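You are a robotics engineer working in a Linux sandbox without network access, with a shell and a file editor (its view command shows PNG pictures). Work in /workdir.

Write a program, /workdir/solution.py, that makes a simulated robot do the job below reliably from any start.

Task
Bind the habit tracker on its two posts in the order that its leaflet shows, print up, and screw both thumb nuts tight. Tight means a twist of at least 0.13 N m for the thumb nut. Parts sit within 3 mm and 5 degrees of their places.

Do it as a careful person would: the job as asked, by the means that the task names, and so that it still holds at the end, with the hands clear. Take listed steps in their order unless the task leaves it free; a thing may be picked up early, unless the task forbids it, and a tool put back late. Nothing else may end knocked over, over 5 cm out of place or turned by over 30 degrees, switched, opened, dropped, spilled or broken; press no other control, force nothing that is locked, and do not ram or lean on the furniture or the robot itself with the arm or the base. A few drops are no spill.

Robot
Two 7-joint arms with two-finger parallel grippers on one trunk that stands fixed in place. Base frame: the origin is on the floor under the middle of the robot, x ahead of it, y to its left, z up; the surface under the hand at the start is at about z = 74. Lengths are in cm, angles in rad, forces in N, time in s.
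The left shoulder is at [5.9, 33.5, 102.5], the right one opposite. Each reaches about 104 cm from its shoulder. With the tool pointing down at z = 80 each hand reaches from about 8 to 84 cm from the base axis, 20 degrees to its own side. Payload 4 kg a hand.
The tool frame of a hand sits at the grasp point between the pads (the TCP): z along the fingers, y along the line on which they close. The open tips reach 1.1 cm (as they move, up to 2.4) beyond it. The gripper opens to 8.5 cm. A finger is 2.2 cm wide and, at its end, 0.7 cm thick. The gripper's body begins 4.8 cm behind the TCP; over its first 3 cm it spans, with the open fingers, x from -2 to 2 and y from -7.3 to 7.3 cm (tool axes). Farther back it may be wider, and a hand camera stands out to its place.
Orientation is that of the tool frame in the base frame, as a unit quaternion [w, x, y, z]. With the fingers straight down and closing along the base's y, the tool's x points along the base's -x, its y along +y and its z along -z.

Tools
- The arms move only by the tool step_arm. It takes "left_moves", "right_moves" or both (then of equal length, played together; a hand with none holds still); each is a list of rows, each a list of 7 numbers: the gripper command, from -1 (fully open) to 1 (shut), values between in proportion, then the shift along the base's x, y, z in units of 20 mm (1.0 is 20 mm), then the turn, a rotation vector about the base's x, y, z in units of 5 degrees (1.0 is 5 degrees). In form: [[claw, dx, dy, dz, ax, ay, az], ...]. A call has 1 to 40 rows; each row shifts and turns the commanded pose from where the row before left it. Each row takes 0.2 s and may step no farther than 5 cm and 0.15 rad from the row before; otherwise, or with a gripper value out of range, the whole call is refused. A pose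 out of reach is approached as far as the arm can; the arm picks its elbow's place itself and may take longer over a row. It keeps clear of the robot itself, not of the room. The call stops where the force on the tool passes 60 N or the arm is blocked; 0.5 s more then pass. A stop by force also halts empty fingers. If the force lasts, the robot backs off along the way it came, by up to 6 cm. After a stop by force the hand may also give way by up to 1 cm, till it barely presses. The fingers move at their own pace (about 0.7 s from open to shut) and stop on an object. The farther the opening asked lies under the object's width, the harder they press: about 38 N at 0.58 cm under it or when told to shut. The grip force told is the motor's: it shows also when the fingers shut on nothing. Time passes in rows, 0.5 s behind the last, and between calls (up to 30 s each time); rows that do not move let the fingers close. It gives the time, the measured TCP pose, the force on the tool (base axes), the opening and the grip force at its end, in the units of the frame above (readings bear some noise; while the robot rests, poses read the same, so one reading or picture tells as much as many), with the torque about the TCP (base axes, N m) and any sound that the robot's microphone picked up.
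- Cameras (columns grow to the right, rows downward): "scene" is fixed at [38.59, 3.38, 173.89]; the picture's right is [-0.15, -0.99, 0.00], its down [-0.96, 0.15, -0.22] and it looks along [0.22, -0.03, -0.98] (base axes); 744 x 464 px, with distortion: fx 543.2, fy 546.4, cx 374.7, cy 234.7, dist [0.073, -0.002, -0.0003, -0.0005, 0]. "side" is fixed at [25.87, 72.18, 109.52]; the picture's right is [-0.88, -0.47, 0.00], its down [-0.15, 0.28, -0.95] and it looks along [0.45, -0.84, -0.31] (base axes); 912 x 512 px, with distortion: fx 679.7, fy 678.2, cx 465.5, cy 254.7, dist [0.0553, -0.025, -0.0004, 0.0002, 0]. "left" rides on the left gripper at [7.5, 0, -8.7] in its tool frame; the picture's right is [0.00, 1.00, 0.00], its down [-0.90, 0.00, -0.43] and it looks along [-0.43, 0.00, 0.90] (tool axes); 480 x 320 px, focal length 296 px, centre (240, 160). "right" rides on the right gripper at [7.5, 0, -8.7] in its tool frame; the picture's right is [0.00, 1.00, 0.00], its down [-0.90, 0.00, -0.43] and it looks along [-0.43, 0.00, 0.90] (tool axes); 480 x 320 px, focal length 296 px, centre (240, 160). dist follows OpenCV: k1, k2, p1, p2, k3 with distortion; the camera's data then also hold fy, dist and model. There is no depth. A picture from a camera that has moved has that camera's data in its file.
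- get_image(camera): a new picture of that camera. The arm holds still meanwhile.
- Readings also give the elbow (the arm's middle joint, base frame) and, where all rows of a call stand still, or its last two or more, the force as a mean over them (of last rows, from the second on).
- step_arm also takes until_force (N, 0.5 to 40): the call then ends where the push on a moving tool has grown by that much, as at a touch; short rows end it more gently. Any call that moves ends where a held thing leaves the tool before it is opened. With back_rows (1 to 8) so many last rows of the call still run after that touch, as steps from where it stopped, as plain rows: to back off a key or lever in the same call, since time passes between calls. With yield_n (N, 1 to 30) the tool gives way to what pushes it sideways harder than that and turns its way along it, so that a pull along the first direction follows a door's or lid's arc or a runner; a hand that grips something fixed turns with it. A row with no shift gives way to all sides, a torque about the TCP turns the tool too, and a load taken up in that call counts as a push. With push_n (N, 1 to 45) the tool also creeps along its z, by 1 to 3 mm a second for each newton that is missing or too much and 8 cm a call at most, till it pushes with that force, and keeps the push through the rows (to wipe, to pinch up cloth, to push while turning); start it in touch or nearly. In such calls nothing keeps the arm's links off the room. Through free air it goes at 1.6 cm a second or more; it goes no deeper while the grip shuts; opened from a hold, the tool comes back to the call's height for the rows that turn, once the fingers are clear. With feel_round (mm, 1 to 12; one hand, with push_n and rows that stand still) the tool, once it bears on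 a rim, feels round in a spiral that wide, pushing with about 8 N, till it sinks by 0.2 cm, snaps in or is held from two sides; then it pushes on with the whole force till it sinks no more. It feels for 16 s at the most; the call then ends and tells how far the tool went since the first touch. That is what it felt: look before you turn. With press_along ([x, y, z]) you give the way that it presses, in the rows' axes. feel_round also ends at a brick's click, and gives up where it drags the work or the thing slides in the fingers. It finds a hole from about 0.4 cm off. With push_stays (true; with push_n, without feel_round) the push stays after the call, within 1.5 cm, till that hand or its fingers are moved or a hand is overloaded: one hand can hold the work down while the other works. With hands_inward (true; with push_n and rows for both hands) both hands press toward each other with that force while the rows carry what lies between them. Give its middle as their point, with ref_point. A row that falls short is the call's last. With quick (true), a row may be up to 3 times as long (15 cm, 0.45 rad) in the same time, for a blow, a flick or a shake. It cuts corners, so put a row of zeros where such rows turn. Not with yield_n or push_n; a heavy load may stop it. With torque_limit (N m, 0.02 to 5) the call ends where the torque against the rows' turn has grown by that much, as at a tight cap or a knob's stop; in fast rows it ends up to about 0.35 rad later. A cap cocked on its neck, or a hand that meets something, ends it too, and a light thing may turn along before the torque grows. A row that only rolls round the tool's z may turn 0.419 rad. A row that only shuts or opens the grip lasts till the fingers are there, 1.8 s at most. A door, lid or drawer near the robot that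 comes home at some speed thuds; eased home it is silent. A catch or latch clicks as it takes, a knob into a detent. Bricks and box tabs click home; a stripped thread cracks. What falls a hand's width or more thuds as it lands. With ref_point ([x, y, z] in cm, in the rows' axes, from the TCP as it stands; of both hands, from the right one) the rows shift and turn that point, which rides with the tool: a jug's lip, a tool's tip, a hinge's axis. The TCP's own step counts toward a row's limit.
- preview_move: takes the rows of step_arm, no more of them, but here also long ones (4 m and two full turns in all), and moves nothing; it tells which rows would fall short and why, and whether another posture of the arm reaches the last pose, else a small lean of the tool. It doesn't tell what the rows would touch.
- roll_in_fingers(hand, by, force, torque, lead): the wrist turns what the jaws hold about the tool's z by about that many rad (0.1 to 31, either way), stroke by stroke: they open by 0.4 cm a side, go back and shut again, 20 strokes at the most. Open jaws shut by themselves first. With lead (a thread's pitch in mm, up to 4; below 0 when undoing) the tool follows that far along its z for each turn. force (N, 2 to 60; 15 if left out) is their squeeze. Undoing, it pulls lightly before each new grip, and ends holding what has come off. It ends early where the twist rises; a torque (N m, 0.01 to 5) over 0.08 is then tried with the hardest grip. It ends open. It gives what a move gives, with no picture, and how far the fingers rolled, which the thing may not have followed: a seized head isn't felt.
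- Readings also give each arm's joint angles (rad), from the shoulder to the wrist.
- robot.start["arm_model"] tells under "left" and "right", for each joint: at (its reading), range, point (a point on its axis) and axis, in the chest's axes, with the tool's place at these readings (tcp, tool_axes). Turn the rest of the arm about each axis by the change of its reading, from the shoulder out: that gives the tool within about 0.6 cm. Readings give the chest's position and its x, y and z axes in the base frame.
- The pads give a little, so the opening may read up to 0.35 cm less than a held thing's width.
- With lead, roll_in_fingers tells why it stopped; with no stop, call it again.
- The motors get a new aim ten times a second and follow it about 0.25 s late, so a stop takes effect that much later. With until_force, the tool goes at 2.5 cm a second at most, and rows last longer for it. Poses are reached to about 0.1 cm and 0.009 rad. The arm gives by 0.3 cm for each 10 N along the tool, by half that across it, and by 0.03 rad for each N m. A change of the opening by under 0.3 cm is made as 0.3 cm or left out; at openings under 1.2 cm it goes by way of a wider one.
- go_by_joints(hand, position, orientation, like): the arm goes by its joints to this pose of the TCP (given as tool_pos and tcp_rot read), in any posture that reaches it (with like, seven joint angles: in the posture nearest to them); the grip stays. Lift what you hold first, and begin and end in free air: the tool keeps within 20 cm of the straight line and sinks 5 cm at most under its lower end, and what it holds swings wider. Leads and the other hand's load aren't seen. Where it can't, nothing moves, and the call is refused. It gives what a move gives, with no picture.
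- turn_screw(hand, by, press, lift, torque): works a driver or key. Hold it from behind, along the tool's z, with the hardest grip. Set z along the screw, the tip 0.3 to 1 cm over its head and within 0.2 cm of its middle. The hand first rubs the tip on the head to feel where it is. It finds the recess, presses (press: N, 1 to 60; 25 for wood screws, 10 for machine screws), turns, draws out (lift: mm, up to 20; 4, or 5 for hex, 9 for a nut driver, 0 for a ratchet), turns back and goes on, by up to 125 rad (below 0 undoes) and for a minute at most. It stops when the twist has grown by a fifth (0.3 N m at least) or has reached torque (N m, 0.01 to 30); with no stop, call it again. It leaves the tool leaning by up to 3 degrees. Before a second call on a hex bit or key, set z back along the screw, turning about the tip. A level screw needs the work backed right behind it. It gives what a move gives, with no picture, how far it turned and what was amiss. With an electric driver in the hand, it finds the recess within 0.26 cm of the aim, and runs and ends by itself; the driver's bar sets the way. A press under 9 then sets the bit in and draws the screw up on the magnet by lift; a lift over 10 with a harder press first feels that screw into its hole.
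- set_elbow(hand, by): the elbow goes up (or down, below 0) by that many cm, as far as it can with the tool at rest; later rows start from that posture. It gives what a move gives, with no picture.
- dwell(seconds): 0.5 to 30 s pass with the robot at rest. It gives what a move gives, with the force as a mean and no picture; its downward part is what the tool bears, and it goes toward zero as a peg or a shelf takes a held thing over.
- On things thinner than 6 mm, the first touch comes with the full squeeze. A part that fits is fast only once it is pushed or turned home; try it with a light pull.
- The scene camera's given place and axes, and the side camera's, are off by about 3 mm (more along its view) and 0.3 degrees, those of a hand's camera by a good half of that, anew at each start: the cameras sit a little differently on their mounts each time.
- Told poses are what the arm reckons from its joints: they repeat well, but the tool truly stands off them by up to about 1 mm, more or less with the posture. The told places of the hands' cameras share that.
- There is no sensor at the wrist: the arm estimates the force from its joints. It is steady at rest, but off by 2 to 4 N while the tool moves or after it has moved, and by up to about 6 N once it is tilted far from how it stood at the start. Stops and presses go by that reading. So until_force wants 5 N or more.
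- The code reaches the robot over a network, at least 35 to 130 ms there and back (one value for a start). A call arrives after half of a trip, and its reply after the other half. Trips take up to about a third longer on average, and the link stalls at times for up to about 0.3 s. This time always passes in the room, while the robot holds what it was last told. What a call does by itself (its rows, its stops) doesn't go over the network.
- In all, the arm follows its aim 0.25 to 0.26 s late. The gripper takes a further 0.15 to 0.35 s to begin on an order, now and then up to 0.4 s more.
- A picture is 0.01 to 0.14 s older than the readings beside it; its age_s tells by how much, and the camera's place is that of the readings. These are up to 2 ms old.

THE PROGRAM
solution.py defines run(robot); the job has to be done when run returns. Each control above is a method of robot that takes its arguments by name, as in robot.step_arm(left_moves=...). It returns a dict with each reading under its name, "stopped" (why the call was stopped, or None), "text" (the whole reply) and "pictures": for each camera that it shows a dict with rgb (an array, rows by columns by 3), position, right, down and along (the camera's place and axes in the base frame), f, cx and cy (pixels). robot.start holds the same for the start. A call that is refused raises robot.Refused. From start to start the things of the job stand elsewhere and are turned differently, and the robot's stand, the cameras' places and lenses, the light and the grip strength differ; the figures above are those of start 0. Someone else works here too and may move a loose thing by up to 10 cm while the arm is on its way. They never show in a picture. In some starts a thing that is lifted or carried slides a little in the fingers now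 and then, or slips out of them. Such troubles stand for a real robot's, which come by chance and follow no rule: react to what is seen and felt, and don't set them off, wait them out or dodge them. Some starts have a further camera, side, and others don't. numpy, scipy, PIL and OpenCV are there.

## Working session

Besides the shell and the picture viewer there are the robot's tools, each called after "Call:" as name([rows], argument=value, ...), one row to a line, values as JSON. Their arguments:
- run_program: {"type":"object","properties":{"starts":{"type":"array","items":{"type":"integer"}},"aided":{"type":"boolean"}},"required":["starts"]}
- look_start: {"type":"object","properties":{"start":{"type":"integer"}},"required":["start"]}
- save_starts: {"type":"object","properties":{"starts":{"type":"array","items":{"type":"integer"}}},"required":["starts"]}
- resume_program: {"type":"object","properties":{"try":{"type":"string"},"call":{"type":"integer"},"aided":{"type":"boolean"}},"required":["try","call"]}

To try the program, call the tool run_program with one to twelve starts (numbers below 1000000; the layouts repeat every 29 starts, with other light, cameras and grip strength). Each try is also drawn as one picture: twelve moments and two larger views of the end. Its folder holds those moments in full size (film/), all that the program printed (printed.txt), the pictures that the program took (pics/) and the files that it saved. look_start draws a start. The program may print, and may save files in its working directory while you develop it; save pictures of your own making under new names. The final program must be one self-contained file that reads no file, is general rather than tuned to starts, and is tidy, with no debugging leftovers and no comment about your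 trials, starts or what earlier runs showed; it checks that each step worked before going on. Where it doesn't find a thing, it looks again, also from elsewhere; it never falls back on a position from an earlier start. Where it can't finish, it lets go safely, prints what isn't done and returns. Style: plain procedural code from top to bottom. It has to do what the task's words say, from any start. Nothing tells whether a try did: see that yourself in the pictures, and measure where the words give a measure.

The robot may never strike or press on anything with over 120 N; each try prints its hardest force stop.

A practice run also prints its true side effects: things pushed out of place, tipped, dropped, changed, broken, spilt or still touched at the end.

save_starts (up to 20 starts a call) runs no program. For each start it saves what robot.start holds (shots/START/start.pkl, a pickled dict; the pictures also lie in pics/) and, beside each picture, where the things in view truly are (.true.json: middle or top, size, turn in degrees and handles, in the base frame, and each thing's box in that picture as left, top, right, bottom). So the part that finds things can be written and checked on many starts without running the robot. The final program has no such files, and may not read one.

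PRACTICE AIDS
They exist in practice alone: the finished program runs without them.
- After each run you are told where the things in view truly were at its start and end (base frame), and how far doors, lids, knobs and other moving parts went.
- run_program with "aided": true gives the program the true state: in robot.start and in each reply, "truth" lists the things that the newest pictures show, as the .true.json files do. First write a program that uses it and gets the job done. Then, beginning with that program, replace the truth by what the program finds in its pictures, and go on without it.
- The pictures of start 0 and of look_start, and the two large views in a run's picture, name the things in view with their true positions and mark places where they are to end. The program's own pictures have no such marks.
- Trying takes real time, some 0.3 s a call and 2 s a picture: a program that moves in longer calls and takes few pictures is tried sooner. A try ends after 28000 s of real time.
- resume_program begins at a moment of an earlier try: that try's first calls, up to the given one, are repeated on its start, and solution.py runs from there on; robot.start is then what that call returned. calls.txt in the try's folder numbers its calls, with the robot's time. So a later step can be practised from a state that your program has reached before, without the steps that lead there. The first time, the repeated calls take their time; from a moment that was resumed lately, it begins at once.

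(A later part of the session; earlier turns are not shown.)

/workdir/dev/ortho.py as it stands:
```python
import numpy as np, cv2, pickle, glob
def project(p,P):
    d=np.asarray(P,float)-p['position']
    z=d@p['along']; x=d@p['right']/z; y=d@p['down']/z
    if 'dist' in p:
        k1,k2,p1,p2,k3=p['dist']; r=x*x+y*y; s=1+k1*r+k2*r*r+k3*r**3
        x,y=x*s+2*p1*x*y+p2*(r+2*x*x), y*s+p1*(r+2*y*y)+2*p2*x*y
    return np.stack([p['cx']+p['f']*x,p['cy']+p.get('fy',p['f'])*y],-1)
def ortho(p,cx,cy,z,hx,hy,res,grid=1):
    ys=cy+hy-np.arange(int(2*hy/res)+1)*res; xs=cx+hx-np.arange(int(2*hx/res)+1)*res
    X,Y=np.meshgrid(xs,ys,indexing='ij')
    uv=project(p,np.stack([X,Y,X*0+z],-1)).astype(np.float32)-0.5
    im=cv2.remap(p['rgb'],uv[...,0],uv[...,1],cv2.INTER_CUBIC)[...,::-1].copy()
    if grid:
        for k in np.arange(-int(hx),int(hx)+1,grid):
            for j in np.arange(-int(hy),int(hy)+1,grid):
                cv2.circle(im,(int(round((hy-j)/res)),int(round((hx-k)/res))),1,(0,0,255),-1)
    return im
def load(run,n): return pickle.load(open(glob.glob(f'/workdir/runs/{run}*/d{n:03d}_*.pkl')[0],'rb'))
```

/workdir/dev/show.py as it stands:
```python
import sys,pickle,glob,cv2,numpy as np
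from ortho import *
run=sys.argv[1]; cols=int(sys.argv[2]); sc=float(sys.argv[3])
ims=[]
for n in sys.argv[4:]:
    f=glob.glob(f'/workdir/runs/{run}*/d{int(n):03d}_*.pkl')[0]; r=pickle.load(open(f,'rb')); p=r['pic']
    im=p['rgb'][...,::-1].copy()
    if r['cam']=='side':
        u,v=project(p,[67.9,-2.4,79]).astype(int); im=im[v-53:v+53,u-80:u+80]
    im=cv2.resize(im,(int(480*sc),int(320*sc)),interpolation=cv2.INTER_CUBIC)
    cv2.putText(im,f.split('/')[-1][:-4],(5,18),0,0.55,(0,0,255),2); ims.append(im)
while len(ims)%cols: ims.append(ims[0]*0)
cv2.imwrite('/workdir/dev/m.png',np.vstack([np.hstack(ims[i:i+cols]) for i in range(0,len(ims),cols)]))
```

View /workdir/dev/m2.png

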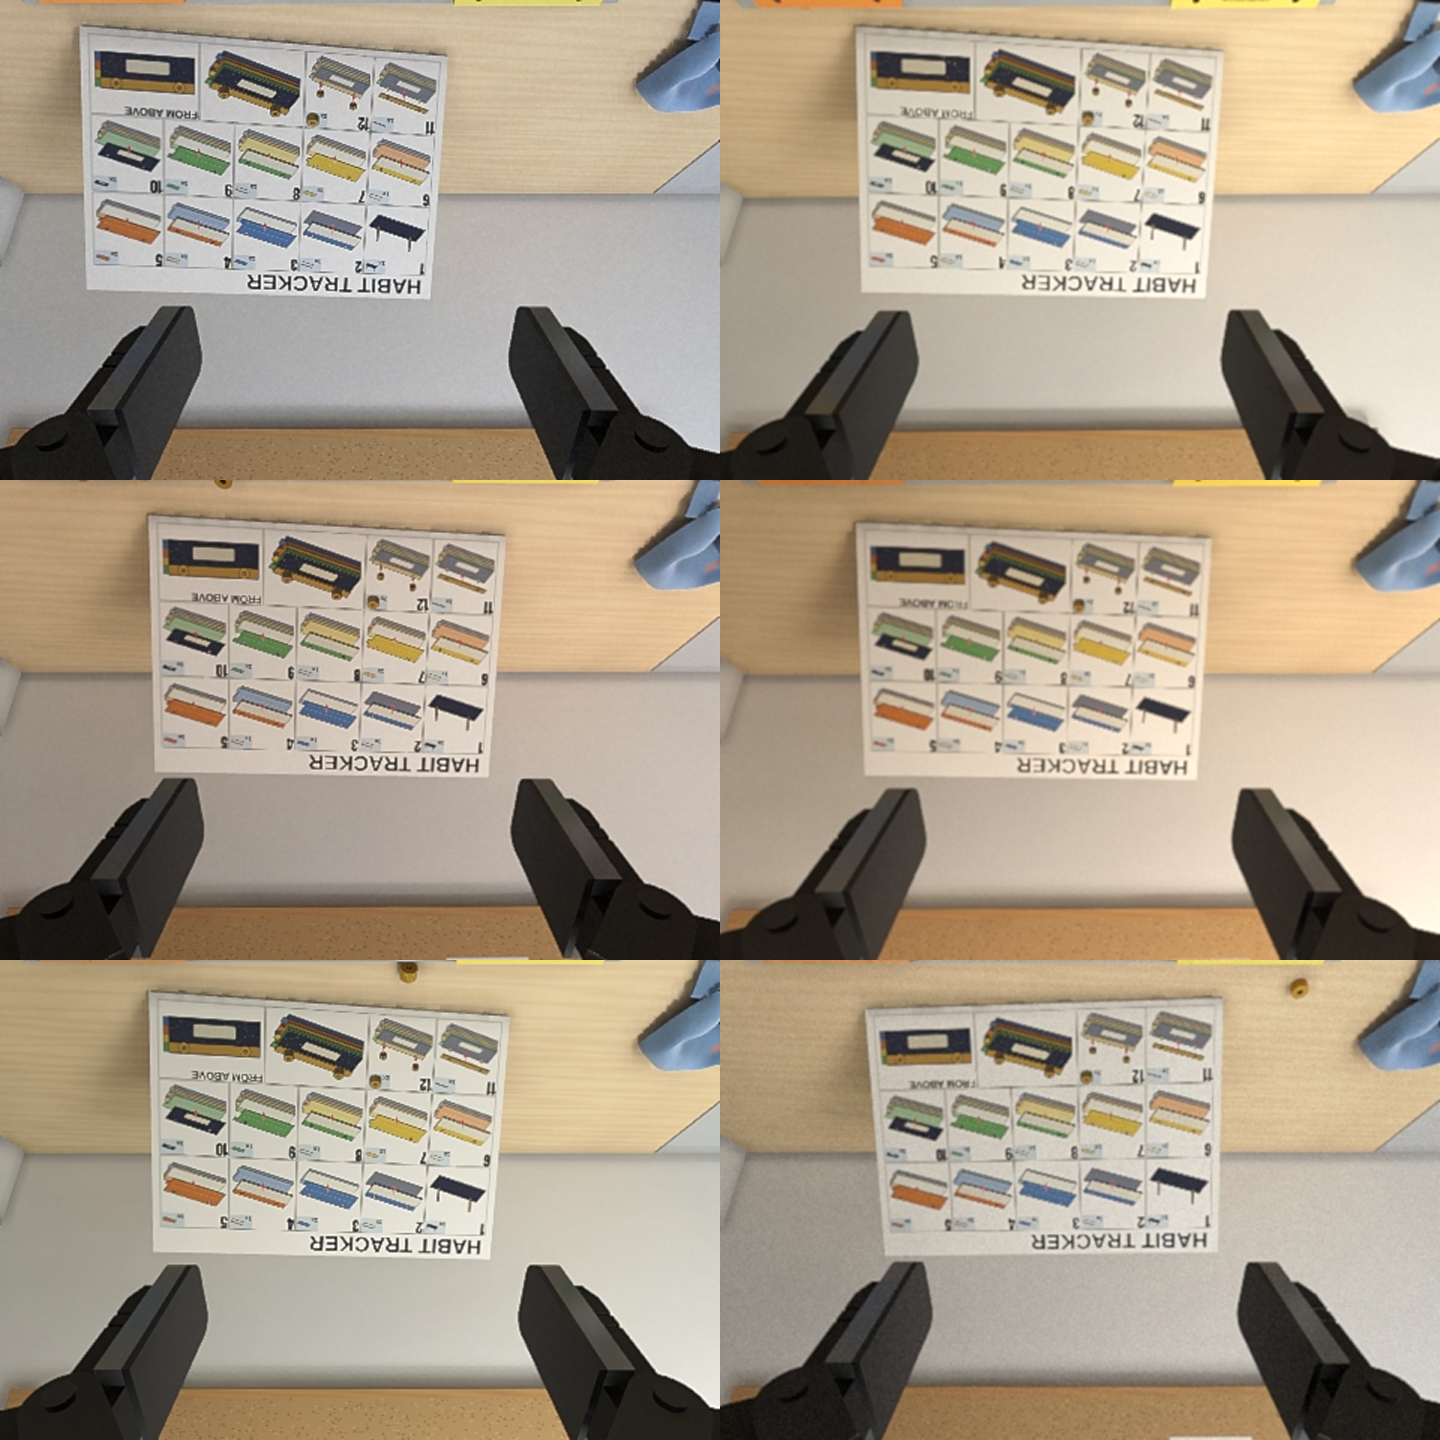

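View /workdir/dev/m.png

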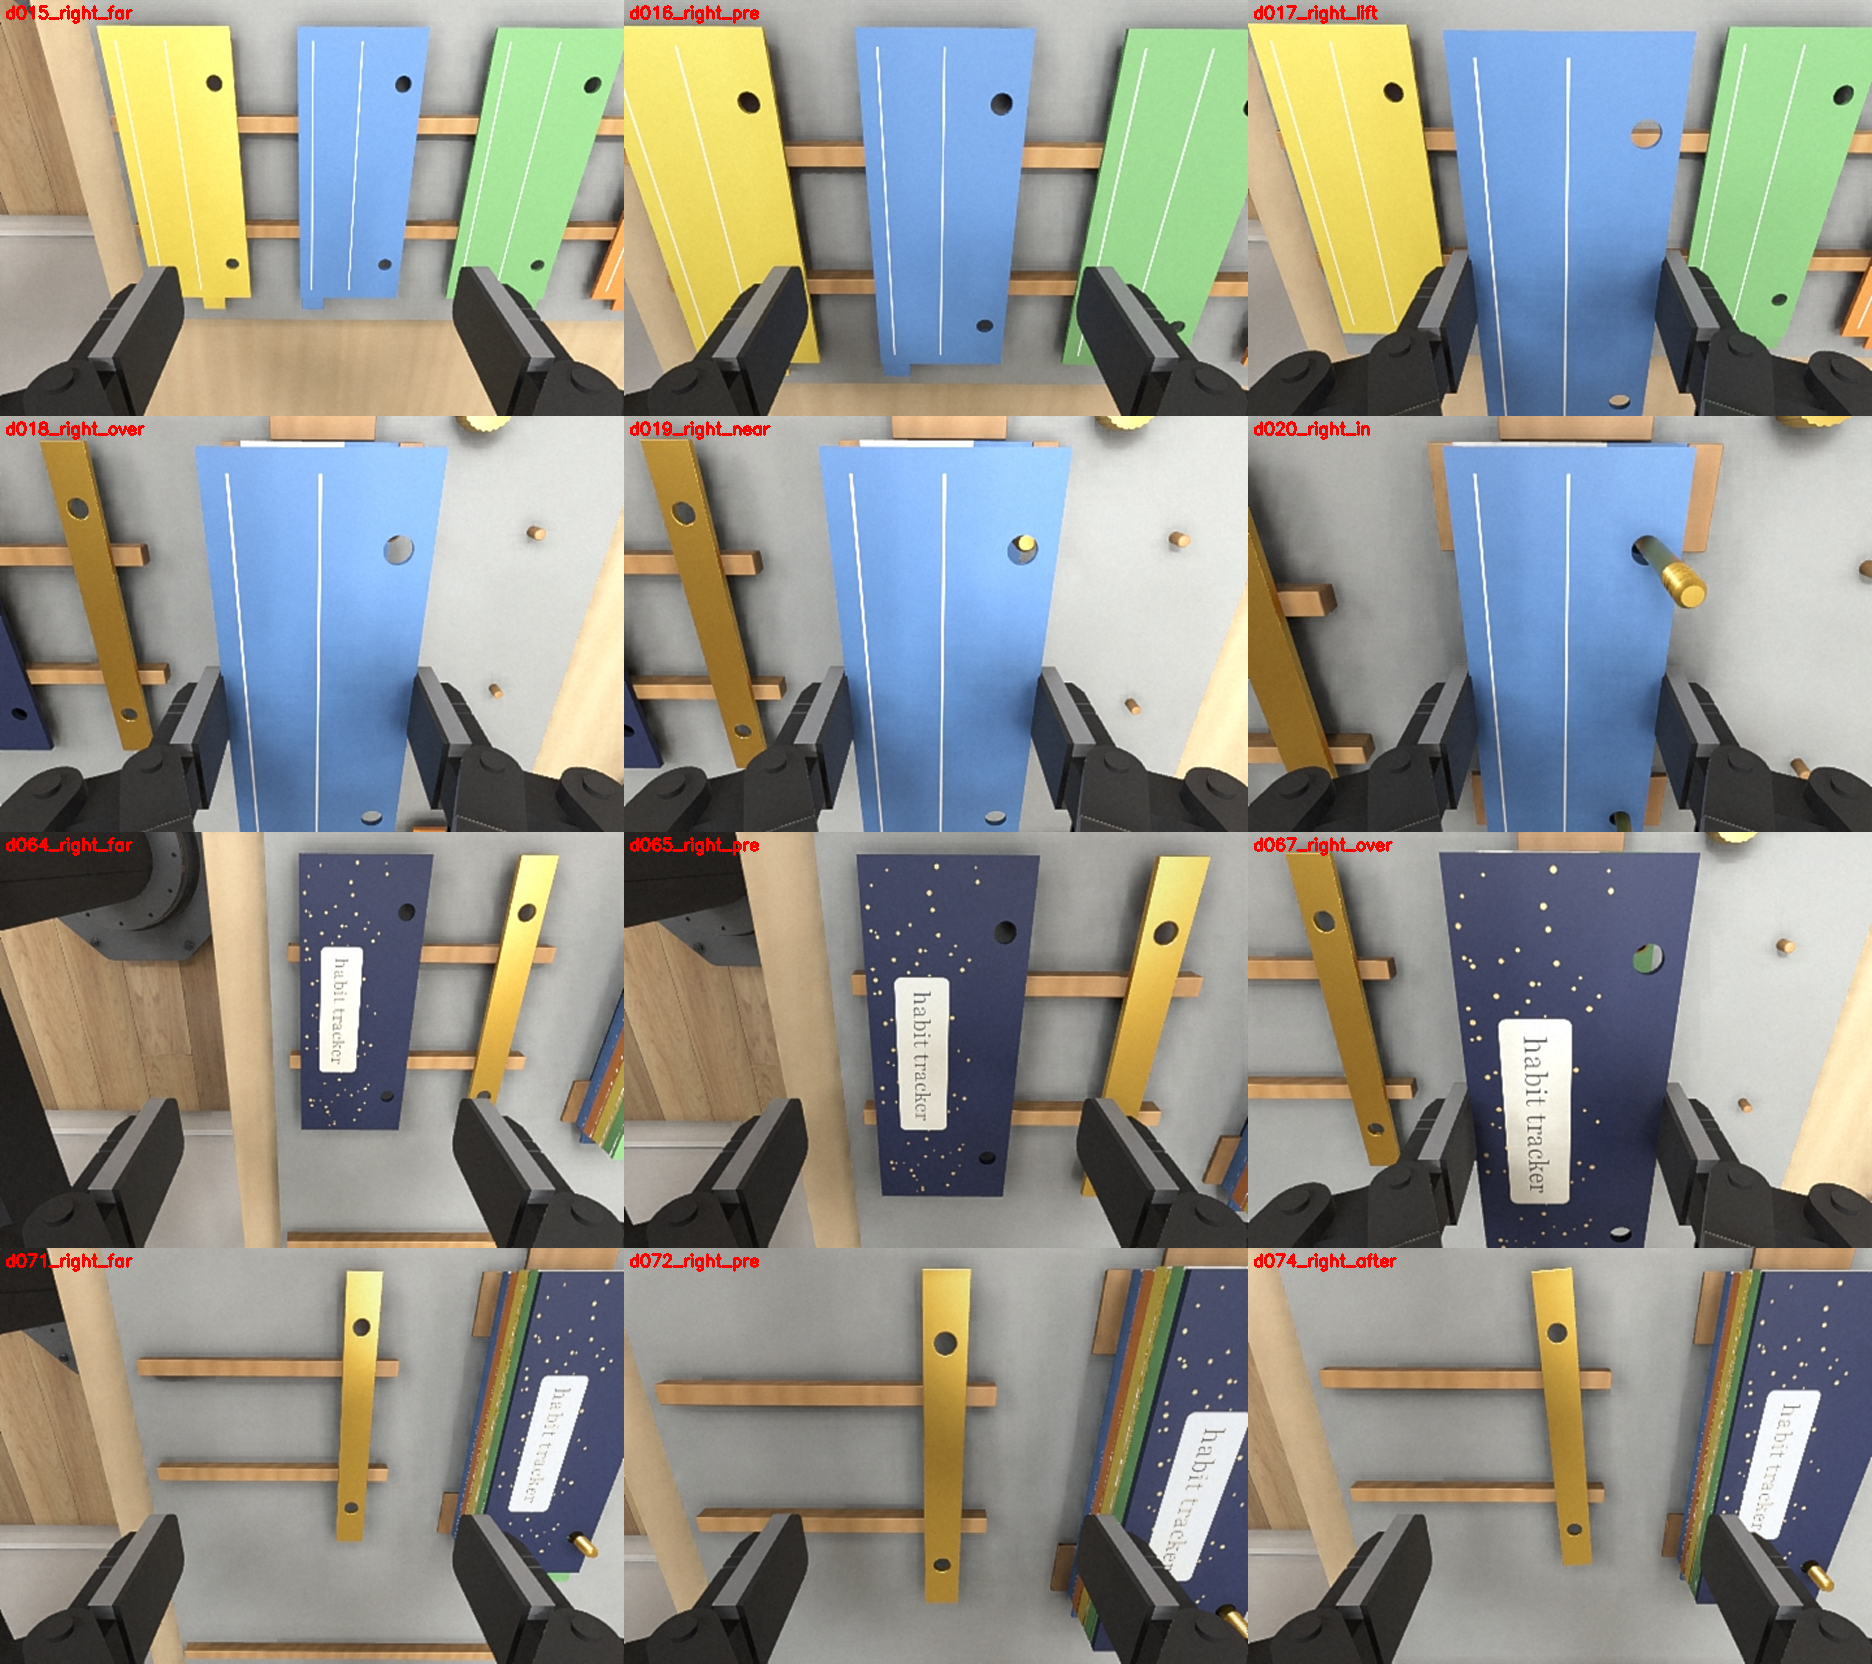

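```bash
cd /workdir/dev; python show.py 011_start2 3 1.3 3 4 5 6 7 8 9 10 11 12 13 14; ls ../runs/011_start2 | head -3
```

```text
calls.txt
d001_scene_clear.pkl
d002_left_leaf.pkl
```

View /workdir/dev/m.png

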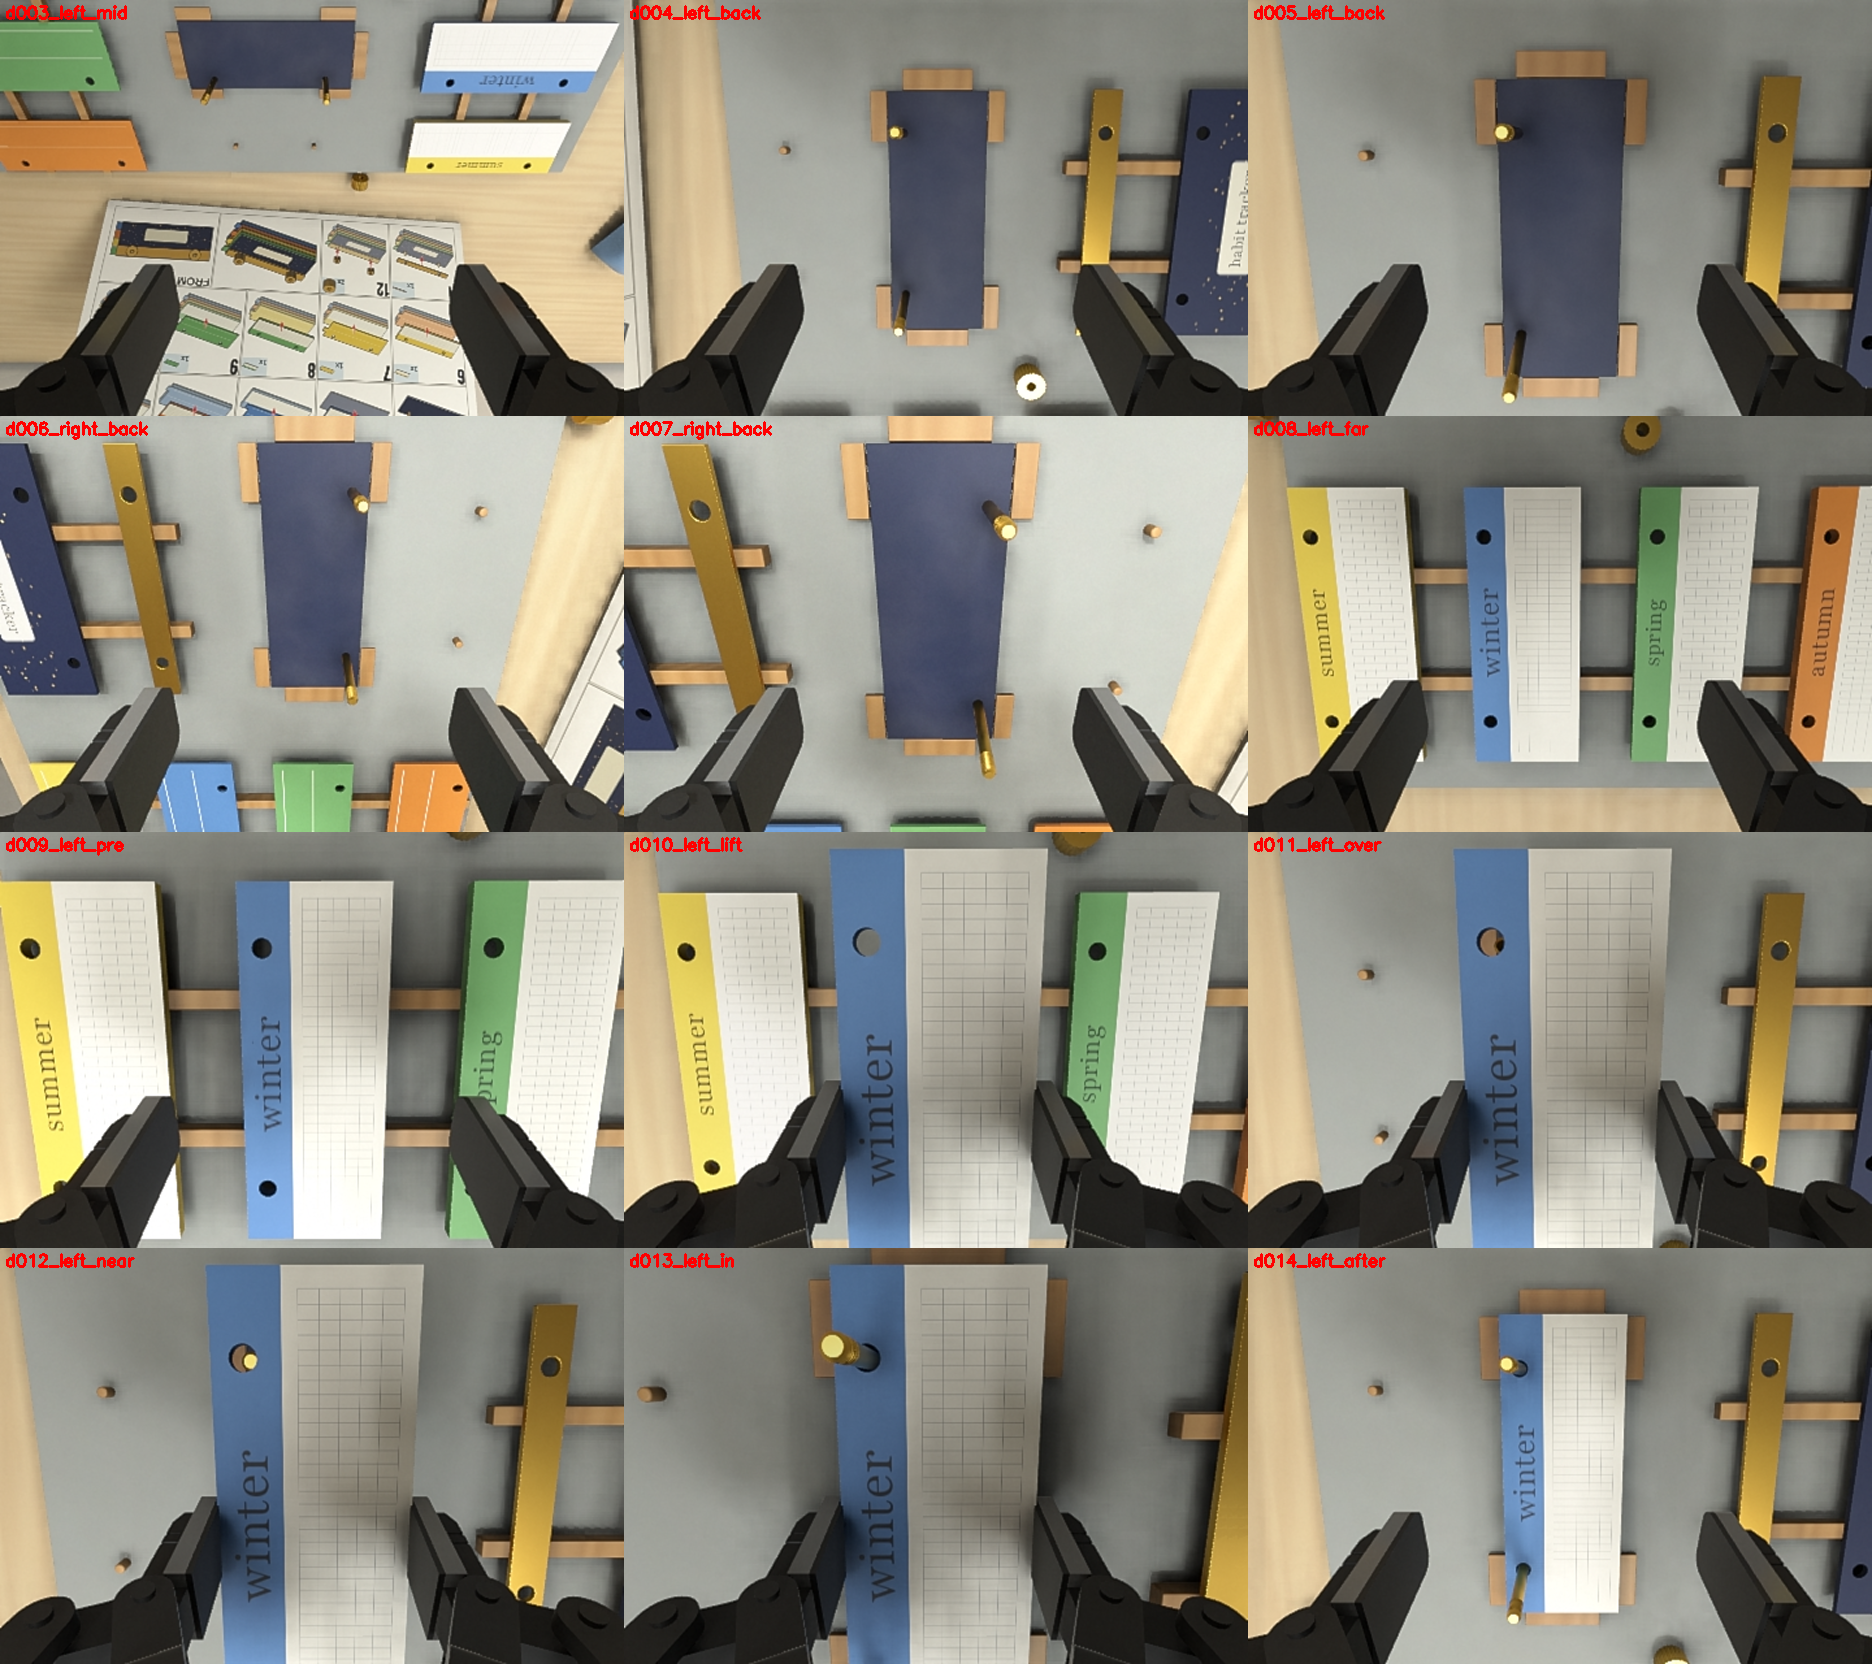

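```bash
cd /workdir/dev; cat > data.py <<'E'
import pickle,glob,json,numpy as np,cv2
from scipy.spatial.transform import Rotation as Rot
def shots():
    for s in range(29):
        st=pickle.load(open(f'/workdir/shots/{s}/start.pkl','rb'))
        T=json.load(open(f'/workdir/shots/{s}/pics/000_scene.true.json'))['things']
        yield s,st,T
def recs(pat='011_start*',tag='*'):
    for f in sorted(glob.glob(f'/workdir/runs/{pat}/d*_{tag}.pkl')):
        yield f,pickle.load(open(f,'rb'))
E
python - <<'E'
from data import *
s,st,T=next(shots())
for t in T: print(t)
print(st.keys()); print({k:(v if k!='rgb' else v.shape) for k,v in st['pictures']['scene'].items()})
print(st['arm_model']['left'])
f,r=next(recs(tag='left_lift')); print(r['truth'])
E
```

```text
{'name': 'blue page block', 'centre': [67.8, 18.6, 75.9], 'size': [14.8, 5.8, 0.6], 'yaw': -90.0, 'tilt': 0, 'foot_top_z': [75.6, 76.2], 'box': [226, 192, 310, 236]}
{'name': 'blue tab card', 'centre': [59.0, -23.8, 75.7], 'size': [15.7, 5.8, 0.2], 'yaw': -90.0, 'tilt': 0, 'foot_top_z': [75.6, 75.8], 'box': [457, 205, 536, 248]}
{'name': 'orange page block', 'centre': [50.2, 18.6, 75.9], 'size': [14.8, 5.8, 0.6], 'yaw': -90.0, 'tilt': 0, 'foot_top_z': [75.6, 76.2], 'box': [236, 286, 322, 332]}
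{'name': 'orange tab card', 'centre': [76.6, -23.8, 75.7], 'size': [15.7, 5.8, 0.2], 'yaw': -90.0, 'tilt': 0, 'foot_top_z': [75.6, 75.8], 'box': [440, 117, 525, 158]}
{'name': 'yellow page block', 'centre': [76.6, 18.6, 75.9], 'size': [14.8, 5.8, 0.6], 'yaw': -90.0, 'tilt': 0, 'foot_top_z': [75.6, 76.2], 'box': [222, 148, 304, 190]}
{'name': 'yellow tab card', 'centre': [50.2, -23.8, 75.7], 'size': [15.7, 5.8, 0.2], 'yaw': -90.0, 'tilt': 0, 'foot_top_z': [75.6, 75.8], 'box': [466, 251, 554, 296]}
{'name': 'green page block', 'centre': [59.0, 18.6, 75.9], 'size': [14.8, 5.8, 0.6], 'yaw': -90.0, 'tilt': 0, 'foot_top_z': [75.6, 76.2], 'box': [231, 239, 316, 283]}
{'name': 'green tab card', 'centre': [67.8, -23.8, 75.7], 'size': [15.7, 5.8, 0.2], 'yaw': -90.0, 'tilt': 0, 'foot_top_z': [75.6, 75.8], 'box': [449, 161, 532, 202]}
{'name': 'starry front cover', 'centre': [50.9, -2.4, 75.7], 'size': [14.8, 5.8, 0.3], 'yaw': -90.0, 'tilt': 0, 'foot_top_z': [75.6, 75.9], 'box': [351, 265, 437, 309]}
{'name': 'spine bar', 'centre': [58.4, -2.4, 75.7], 'size': [14.8, 1.6, 0.3], 'yaw': -90.0, 'tilt': 0, 'foot_top_z': [75.6, 75.9], 'box': [347, 236, 429, 257]}
{'name': 'thumb nut', 'centre': [74.9, -1.2, 75.4], 'size': [1.8, 1.8, 1.2], 'yaw': 89.0, 'tilt': 0, 'foot_top_z': [74.8, 76.0], 'box': [363, 158, 373, 169]}
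{'name': 'thumb nut', 'centre': [73.7, -5.9, 75.4], 'size': [1.8, 1.8, 1.2], 'yaw': -80.0, 'tilt': 0, 'foot_top_z': [74.8, 76.0], 'box': [388, 160, 398, 172]}
{'name': 'binding project board', 'centre': [63.4, -2.4, 74.8], 'size': [62.0, 34.0, 1.6], 'yaw': -90.0, 'tilt': 0, 'foot_top_z': [74.0, 75.6], 'box': [209, 113, 561, 340]}
{'name': 'tracker back cover', 'centre': [67.9, -2.4, 77.3], 'size': [14.8, 5.8, 5.1], 'yaw': -90.0, 'tilt': 0, 'foot_top_z': [74.8, 79.9], 'box': [339, 175, 421, 219]}
dict_keys(['stopped', 'text', 'time_s', 'left_tool_pos', 'left_tcp_rot', 'left_force', 'left_moment', 'left_finger_gap', 'left_grasp_force', 'left_joint angles', 'left_elbow', 'right_tool_pos', 'right_tcp_rot', 'right_force', 'right_moment', 'right_finger_gap', 'right_grasp_force', 'right_joint angles', 'right_elbow', 'chest position', 'chest axes', 'pictures', 'arm_model'])
{'position': array([ 38.59,   3.38, 173.89]), 'right': array([-0.1519, -0.9884,  0.    ]), 'down': array([-0.9644,  0.1482, -0.2188]), 'along': array([ 0.2163, -0.0332, -0.9758]), 'f': 543.2, 'cx': 374.7, 'cy': 234.7, 'fy': 546.4, 'dist': array([ 0.073 , -0.002 , -0.0003, -0.0005,  0.    ]), 'model': 'radial', 'age_s': 0.027, 'rgb': (464, 744, 3)}
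{'at': [-0.26512, 0.45361, -0.70145, 1.5961, 0.30735, 1.20375, 2.64505], 'range': [[-3.05433, 3.05433], [-2.19911, 2.19911], [-3.05433, 3.05433], [0.03491, 2.53073], [-3.05433, 3.05433], [-2.04204, 2.04204], [-3.05433, 3.05433]], 'point': [[6.0, 33.0, -12.84], [5.86, 33.52, 0.0], [14.59, 36.55, 18.91], [23.26, 38.4, 38.0], [40.14, 28.54, 30.73], [48.82, 23.81, 26.95], [48.84, 23.77, 10.2]], 'axis': [[0.0, 0.0, -1.0], [-0.262, 0.9651, 0.0], [0.4229, 0.1148, 0.8989], [0.3597, 0.8892, -0.2828], [0.8208, -0.4457, -0.3574], [0.4771, 0.8788, -0.0003], [0.0013, -0.001, -1.0]], 'slides': [False, False, False, False, False, False, False], 'tcp': [48.85, 23.76, -4.0], 'tool_axes': [[-1.0, 0.0008, -0.0013], [0.0008, 1.0, -0.001], [0.0013, -0.001, -1.0]]}
[{'name': 'blue page block', 'centre': [67.8, 18.6, 81.9], 'size': [14.8, 5.8, 0.6], 'yaw': -90.0, 'tilt': 0, 'foot_top_z': [81.6, 82.2]}, {'name': 'blue tab card', 'centre': [59.0, -23.8, 75.7], 'size': [15.7, 5.8, 0.2], 'yaw': -90.0, 'tilt': 0, 'foot_top_z': [75.6, 75.8]}, {'name': 'orange page block', 'centre': [50.2, 18.6, 75.9], 'size': [14.8, 5.8, 0.6], 'yaw': -90.0, 'tilt': 0, 'foot_top_z': [75.6, 76.2]}, {'name': 'orange tab card', 'centre': [76.6, -23.8, 75.7], 'size': [15.7, 5.8, 0.2], 'yaw': -90.0, 'tilt': 0, 'foot_top_z': [75.6, 75.8]}, {'name': 'yellow page block', 'centre': [76.6, 18.6, 75.9], 'size': [14.8, 5.8, 0.6], 'yaw': -90.0, 'tilt': 0, 'foot_top_z': [75.6, 76.2]}, {'name': 'yellow tab card', 'centre': [50.2, -23.8, 75.7], 'size': [15.7, 5.8, 0.2], 'yaw': -90.0, 'tilt': 0, 'foot_top_z': [75.6, 75.8]}, {'name': 'green page block', 'centre': [59.0, 18.6, 75.9], 'size': [14.8, 5.8, 0.6], 'yaw': -90.0, 'tilt': 0, 'foot_top_z': [75.6, 76.2]}, {'name': 'green tab card', 'centre': [67.8, -23.8, 75.7], 'size': [15.7, 5.8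, 0.2], 'yaw': -90.0, 'tilt': 0, 'foot_top_z': [75.6, 75.8]}, {'name': 'starry front cover', 'centre': [50.9, -2.4, 75.7], 'size': [14.8, 5.8, 0.3], 'yaw': -90.0, 'tilt': 0, 'foot_top_z': [75.6, 75.9]}, {'name': 'spine bar', 'centre': [58.4, -2.4, 75.7], 'size': [14.8, 1.6, 0.3], 'yaw': -90.0, 'tilt': 0, 'foot_top_z': [75.6, 75.9]}, {'name': 'thumb nut', 'centre': [62.2, 0.0, 75.4], 'size': [1.8, 1.8, 1.2], 'yaw': 72.0, 'tilt': 0, 'foot_top_z': [74.8, 76.0]}, {'name': 'thumb nut', 'centre': [73.0, -12.3, 75.4], 'size': [1.8, 1.8, 1.2], 'yaw': 23.0, 'tilt': 0, 'foot_top_z': [74.8, 76.0]}, {'name': 'tracker back cover', 'centre': [67.9, -2.4, 77.3], 'size': [14.8, 5.8, 5.1], 'yaw': -90.0, 'tilt': 0, 'foot_top_z': [74.8, 79.9]}, {'name': 'binding project board', 'centre': [63.4, -2.4, 74.8], 'size': [62.0, 34.0, 1.6], 'yaw': -90.0, 'tilt': 0, 'foot_top_z': [74.0, 75.6]}, {'name': 'painting cloth', 'centre': [86.1, 45.7, 76.0], 'corners': [[78.8, 49.5, 74.9], [80.2, 37.6, 74.7], [92.7, 37.7, 74.7], [95.5, 56.3, 75.8]], 'top_z': 79.4, 'own_corners': [[84.3, 45.4, 74.1], [80.2, 37.6, 74.7], [90.6, 42.7, 74.1], [95.5, 56.3, 75.8]], 'lies_open': 0.29}, {'name': 'binding leaflet', 'centre': [95.2, -9.5, 87.3], 'size': [42.0, 19.3, 26.5], 'yaw': -96.0, 'tilt': 0, 'foot_top_z': [74.0, 100.5]}]
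```

```bash
cd /workdir/dev; cat > stats.py <<'E'
from data import *
from ortho import project
import collections
def balance(rgb):
    im=rgb.astype(np.float32)+1
    g=np.ones(3)
    px=im[::3,::3].reshape(-1,3)
    for lim in (0.3,0.2,0.12):
        q=px*g; mx=q.max(1); m=((mx-q.min(1))/mx<lim)&(px.max(1)>70)&(px.max(1)<245)
        c=np.median(px[m]/px[m].mean(1,keepdims=True),0); g=1/c
    return g,np.median(px[m].mean(1))
S=collections.defaultdict(list)
def add(p,T,cam,only=None):
    g,lev=balance(p['rgb'])
    im=cv2.GaussianBlur(p['rgb'].astype(np.float32),(0,0),0.8)*g.astype(np.float32)
    hsv=cv2.cvtColor(im/255,cv2.COLOR_RGB2HSV); hsv[...,2]*=255/lev
    S[cam,'gain'].append(np.r_[g[0],g[2],lev][None])
    def put(k,P):
        uv=project(p,P).astype(int); m=(uv[:,0]>=0)&(uv[:,0]<im.shape[1])&(uv[:,1]>=0)&(uv[:,1]<(im.shape[0] if cam=='scene' else 200))
        if m.sum()>3: S[cam,k].append(np.median(hsv[uv[m,1],uv[m,0]],0)[None] if cam=='scene' else hsv[uv[m,1],uv[m,0]])
    for t in T:
        n=t['name']
        if only and n!=only: continue
        c=np.array(t['centre']); 
        if 'foot_top_z' not in t: continue
        c[2]=t['foot_top_z'][1]; ys=np.array([-6.5,-3.6,-2.5,-1,1,2.5,3.6,6.5])
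        L=lambda x,z=0,ys=ys:c+np.stack([ys*0+x,ys,ys*0+z],1)
        if 'block' in n: put(n,L(2.4)); put('white',L(-1))
        elif 'tab' in n: put(n,L(1.2))
        elif 'front' in n: put(n,L(1.2)); put('label',L(-1.1,0,np.array([-2.8,-2.6,2.6,2.8])))
        elif 'spine' in n: put(n,L(0))
        elif 'back' in n: put(n,L(-0.5,-4.8))
        elif 'board' in n: put('board',L(-15.7,-.8,ys+12)); put('board',L(15,-.8)); put('table',L(0,-1.6)[:,[1,0,2]]*[1,0,1]+[c[0]-c[1]+8,c[1]-34,0])
        elif 'nut' in n:
            a=np.arange(8)*np.pi/4; put('nut',c+0.55*np.stack([np.cos(a),np.sin(a),0*a],1))
for s,st,T in shots(): add(st['pictures']['scene'],T,'scene')
for f,r in recs('011*','scene_clear'): add(r['pic'],r['truth'],'scene')
for tag in ('far','pre','lift','over','back'):
    for f,r in recs('011*',tag): add(r['pic'],r['truth'],'hand',r['name'] if tag in('lift','over') else None)
np.set_printoptions(precision=2,suppress=True,linewidth=200)
for k in sorted(S):
    v=np.concatenate(S[k]); q=np.percentile(v,[3,15,50,85,97],axis=0).T
    print(k,len(v),q[0].round(0) if k[1]!='gain' else q[0],q[1],q[2])
E
python stats.py
```

```text
('hand', 'blue page block') 164 [216. 216. 218. 234. 238.] [0.06 0.27 0.46 0.48 0.49] [0.68 0.73 1.01 1.34 1.64]
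('hand', 'blue tab card') 144 [200. 215. 216. 235. 329.] [0.01 0.03 0.36 0.48 0.5 ] [0.7  0.86 1.49 1.63 1.74]
('hand', 'board') 266 [ 21.  31. 173. 234. 325.] [0.   0.   0.01 0.03 0.06] [0.6  0.86 1.13 1.25 1.38]
('hand', 'gain') 263 [0.89 0.93 0.98 1.01 1.02] [0.98 1.   1.04 1.1  1.2 ] [126.   137.1  159.33 178.33 194.57]
('hand', 'green page block') 270 [110. 112. 115. 119. 233.] [0.27 0.29 0.31 0.34 0.38] [0.69 0.79 1.07 1.25 1.39]
('hand', 'green tab card') 251 [111. 112. 113. 115. 233.] [0.28 0.3  0.31 0.33 0.36] [0.69 1.05 1.23 1.4  1.45]
('hand', 'label') 48 [ 16.  38. 209. 249. 338.] [0.02 0.03 0.04 0.06 0.08] [1.23 1.36 1.51 1.63 1.71]
('hand', 'nut') 206 [36. 39. 41. 47. 64.] [0.3  0.54 0.65 0.68 0.87] [0.38 0.76 1.31 1.53 1.64]
('hand', 'orange page block') 170 [ 25.  25.  27. 232. 234.] [0.27 0.34 0.63 0.66 0.68] [0.68 0.72 1.07 1.38 1.65]
('hand', 'orange tab card') 122 [ 29.  29.  36. 233. 323.] [0.02 0.05 0.53 0.68 0.7 ] [0.72 1.33 1.43 1.6  1.72]
('hand', 'spine bar') 322 [38. 39. 41. 45. 64.] [0.3  0.59 0.67 0.7  0.73] [0.75 0.81 1.11 1.48 1.6 ]
('hand', 'starry front cover') 196 [230. 231. 232. 233. 234.] [0.28 0.32 0.35 0.38 0.4 ] [0.47 0.53 0.61 0.71 0.75]
('hand', 'tracker back cover') 220 [230. 231. 232. 234. 236.] [0.21 0.25 0.3  0.34 0.36] [0.54 0.58 0.65 0.72 0.79]
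('hand', 'white') 850 [ 10.  25.  42. 236. 339.] [0.01 0.01 0.05 0.3  0.34] [0.66 0.74 1.23 1.61 1.79]
('hand', 'yellow page block') 188 [ 47.  47.  49. 232. 233.] [0.34 0.37 0.58 0.6  0.62] [0.68 0.72 1.36 1.64 1.81]
('hand', 'yellow tab card') 185 [ 49.  51.  55. 233. 236.] [0.1  0.32 0.52 0.6  0.63] [0.69 0.77 1.45 1.56 1.63]
('scene', 'blue page block') 35 [212. 216. 216. 217. 220.] [0.12 0.26 0.41 0.44 0.46] [0.88 1.15 1.29 1.38 1.46]
('scene', 'blue tab card') 35 [215. 215. 215. 217. 235.] [0.01 0.05 0.49 0.51 0.64] [0.32 0.66 1.1  1.15 1.41]
('scene', 'board') 70 [ 97. 160. 189. 209. 218.] [0.01 0.01 0.02 0.04 0.3 ] [0.81 0.9  0.98 1.04 1.27]
('scene', 'gain') 35 [0.92 0.95 0.97 0.99 1.  ] [1.01 1.02 1.04 1.07 1.13] [141.73 157.9  174.   183.63 187.  ]
('scene', 'green page block') 35 [ 38. 114. 117. 121. 169.] [0.11 0.15 0.26 0.28 0.3 ] [0.43 0.82 1.16 1.2  1.29]
('scene', 'green tab card') 35 [111. 112. 114. 117. 153.] [0.29 0.31 0.32 0.33 0.38] [0.95 0.98 1.02 1.07 1.11]
('scene', 'label') 35 [ 42.  44.  52. 186. 226.] [0.01 0.03 0.05 0.08 0.23] [0.83 0.99 1.2  1.29 1.42]
('scene', 'nut') 70 [ 38.  42.  49.  64. 101.] [0.06 0.12 0.33 0.5  0.55] [0.82 0.91 1.08 1.26 1.31]
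('scene', 'orange page block') 35 [ 27.  28.  29.  30. 123.] [0.12 0.33 0.52 0.57 0.58] [0.74 0.87 1.27 1.35 1.41]
('scene', 'orange tab card') 35 [28. 29. 29. 30. 30.] [0.54 0.62 0.67 0.68 0.69] [1.18 1.21 1.25 1.3  1.36]
('scene', 'spine bar') 35 [42. 43. 48. 59. 65.] [0.16 0.33 0.48 0.62 0.64] [0.77 1.14 1.33 1.41 1.46]
('scene', 'starry front cover') 35 [227. 230. 232. 233. 234.] [0.26 0.28 0.31 0.35 0.52] [0.41 0.43 0.49 0.56 0.61]
('scene', 'table') 35 [ 35.  35.  36. 212. 233.] [0.01 0.03 0.27 0.29 0.29] [0.99 1.03 1.08 1.16 1.23]
('scene', 'tracker back cover') 34 [227. 229. 231. 232. 233.] [0.25 0.26 0.28 0.31 0.49] [0.49 0.52 0.56 0.59 0.77]
('scene', 'white') 140 [195. 205. 216. 229. 271.] [0.01 0.03 0.06 0.08 0.25] [1.25 1.41 1.46 1.58 1.97]
('scene', 'yellow page block') 35 [48. 52. 57. 60. 80.] [0.19 0.25 0.39 0.45 0.49] [1.04 1.21 1.36 1.43 1.44]
('scene', 'yellow tab card') 35 [ 48.  49.  49.  51. 222.] [0.03 0.39 0.61 0.62 0.63] [0.74 1.1  1.2  1.27 1.3 ]
```

```bash
cd /workdir/dev; cat > lf.py <<'E'
from data import *
from ortho import project
def rect(p,t,lean=55,off=0.0,res=0.05):
    yaw=np.radians(t['yaw']+90); c=np.array(t['centre'])
    ax=np.array([np.cos(yaw),np.sin(yaw),0]); ay=np.array([-np.sin(yaw),np.cos(yaw),0])
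    up=ax*np.cos(np.radians(lean))+np.array([0,0,np.sin(np.radians(lean))]); n=np.cross(up,ay)
    U,V=np.meshgrid(np.arange(22,-22,-res),np.arange(17,-17,-res))
    P=c+n*off+U[...,None]*ay+V[...,None]*up
    uv=project(p,P).astype(np.float32)-0.5
    return cv2.remap(p['rgb'],uv[...,0],uv[...,1],cv2.INTER_CUBIC)[...,::-1].copy()
ims=[]
for f,r in recs('011*','left_leaf'):
    t=[t for t in r['truth'] if 'leaflet' in t['name']][0]; print(t)
    ims.append(rect(r['pic'],t))
im=ims[0]
for k in range(0,880,40): cv2.line(im,(k,0),(k,680),(0,0,255) if k==440 else (255,0,255),1) if k%80==40 else None
for k in range(20,680,40): cv2.line(im,(0,k),(880,k),(0,0,255) if k==340 else (255,0,255),1) if k%80==20 else None
cv2.imwrite('m.png',np.vstack([np.hstack(ims[:2]),np.hstack(ims[4:6])]))
E
python lf.py
```

```text
Traceback (most recent call last):
  File "/workdir/dev/lf.py", line 13, in <module>
    t=[t for t in r['truth'] if 'leaflet' in t['name']][0]; print(t)
      ~~~~~~~~~~~~~~~~~~~~~~~~~~~~~~~~~~~~~~~~~~~~~~~~~^^^
IndexError: list index out of range
```

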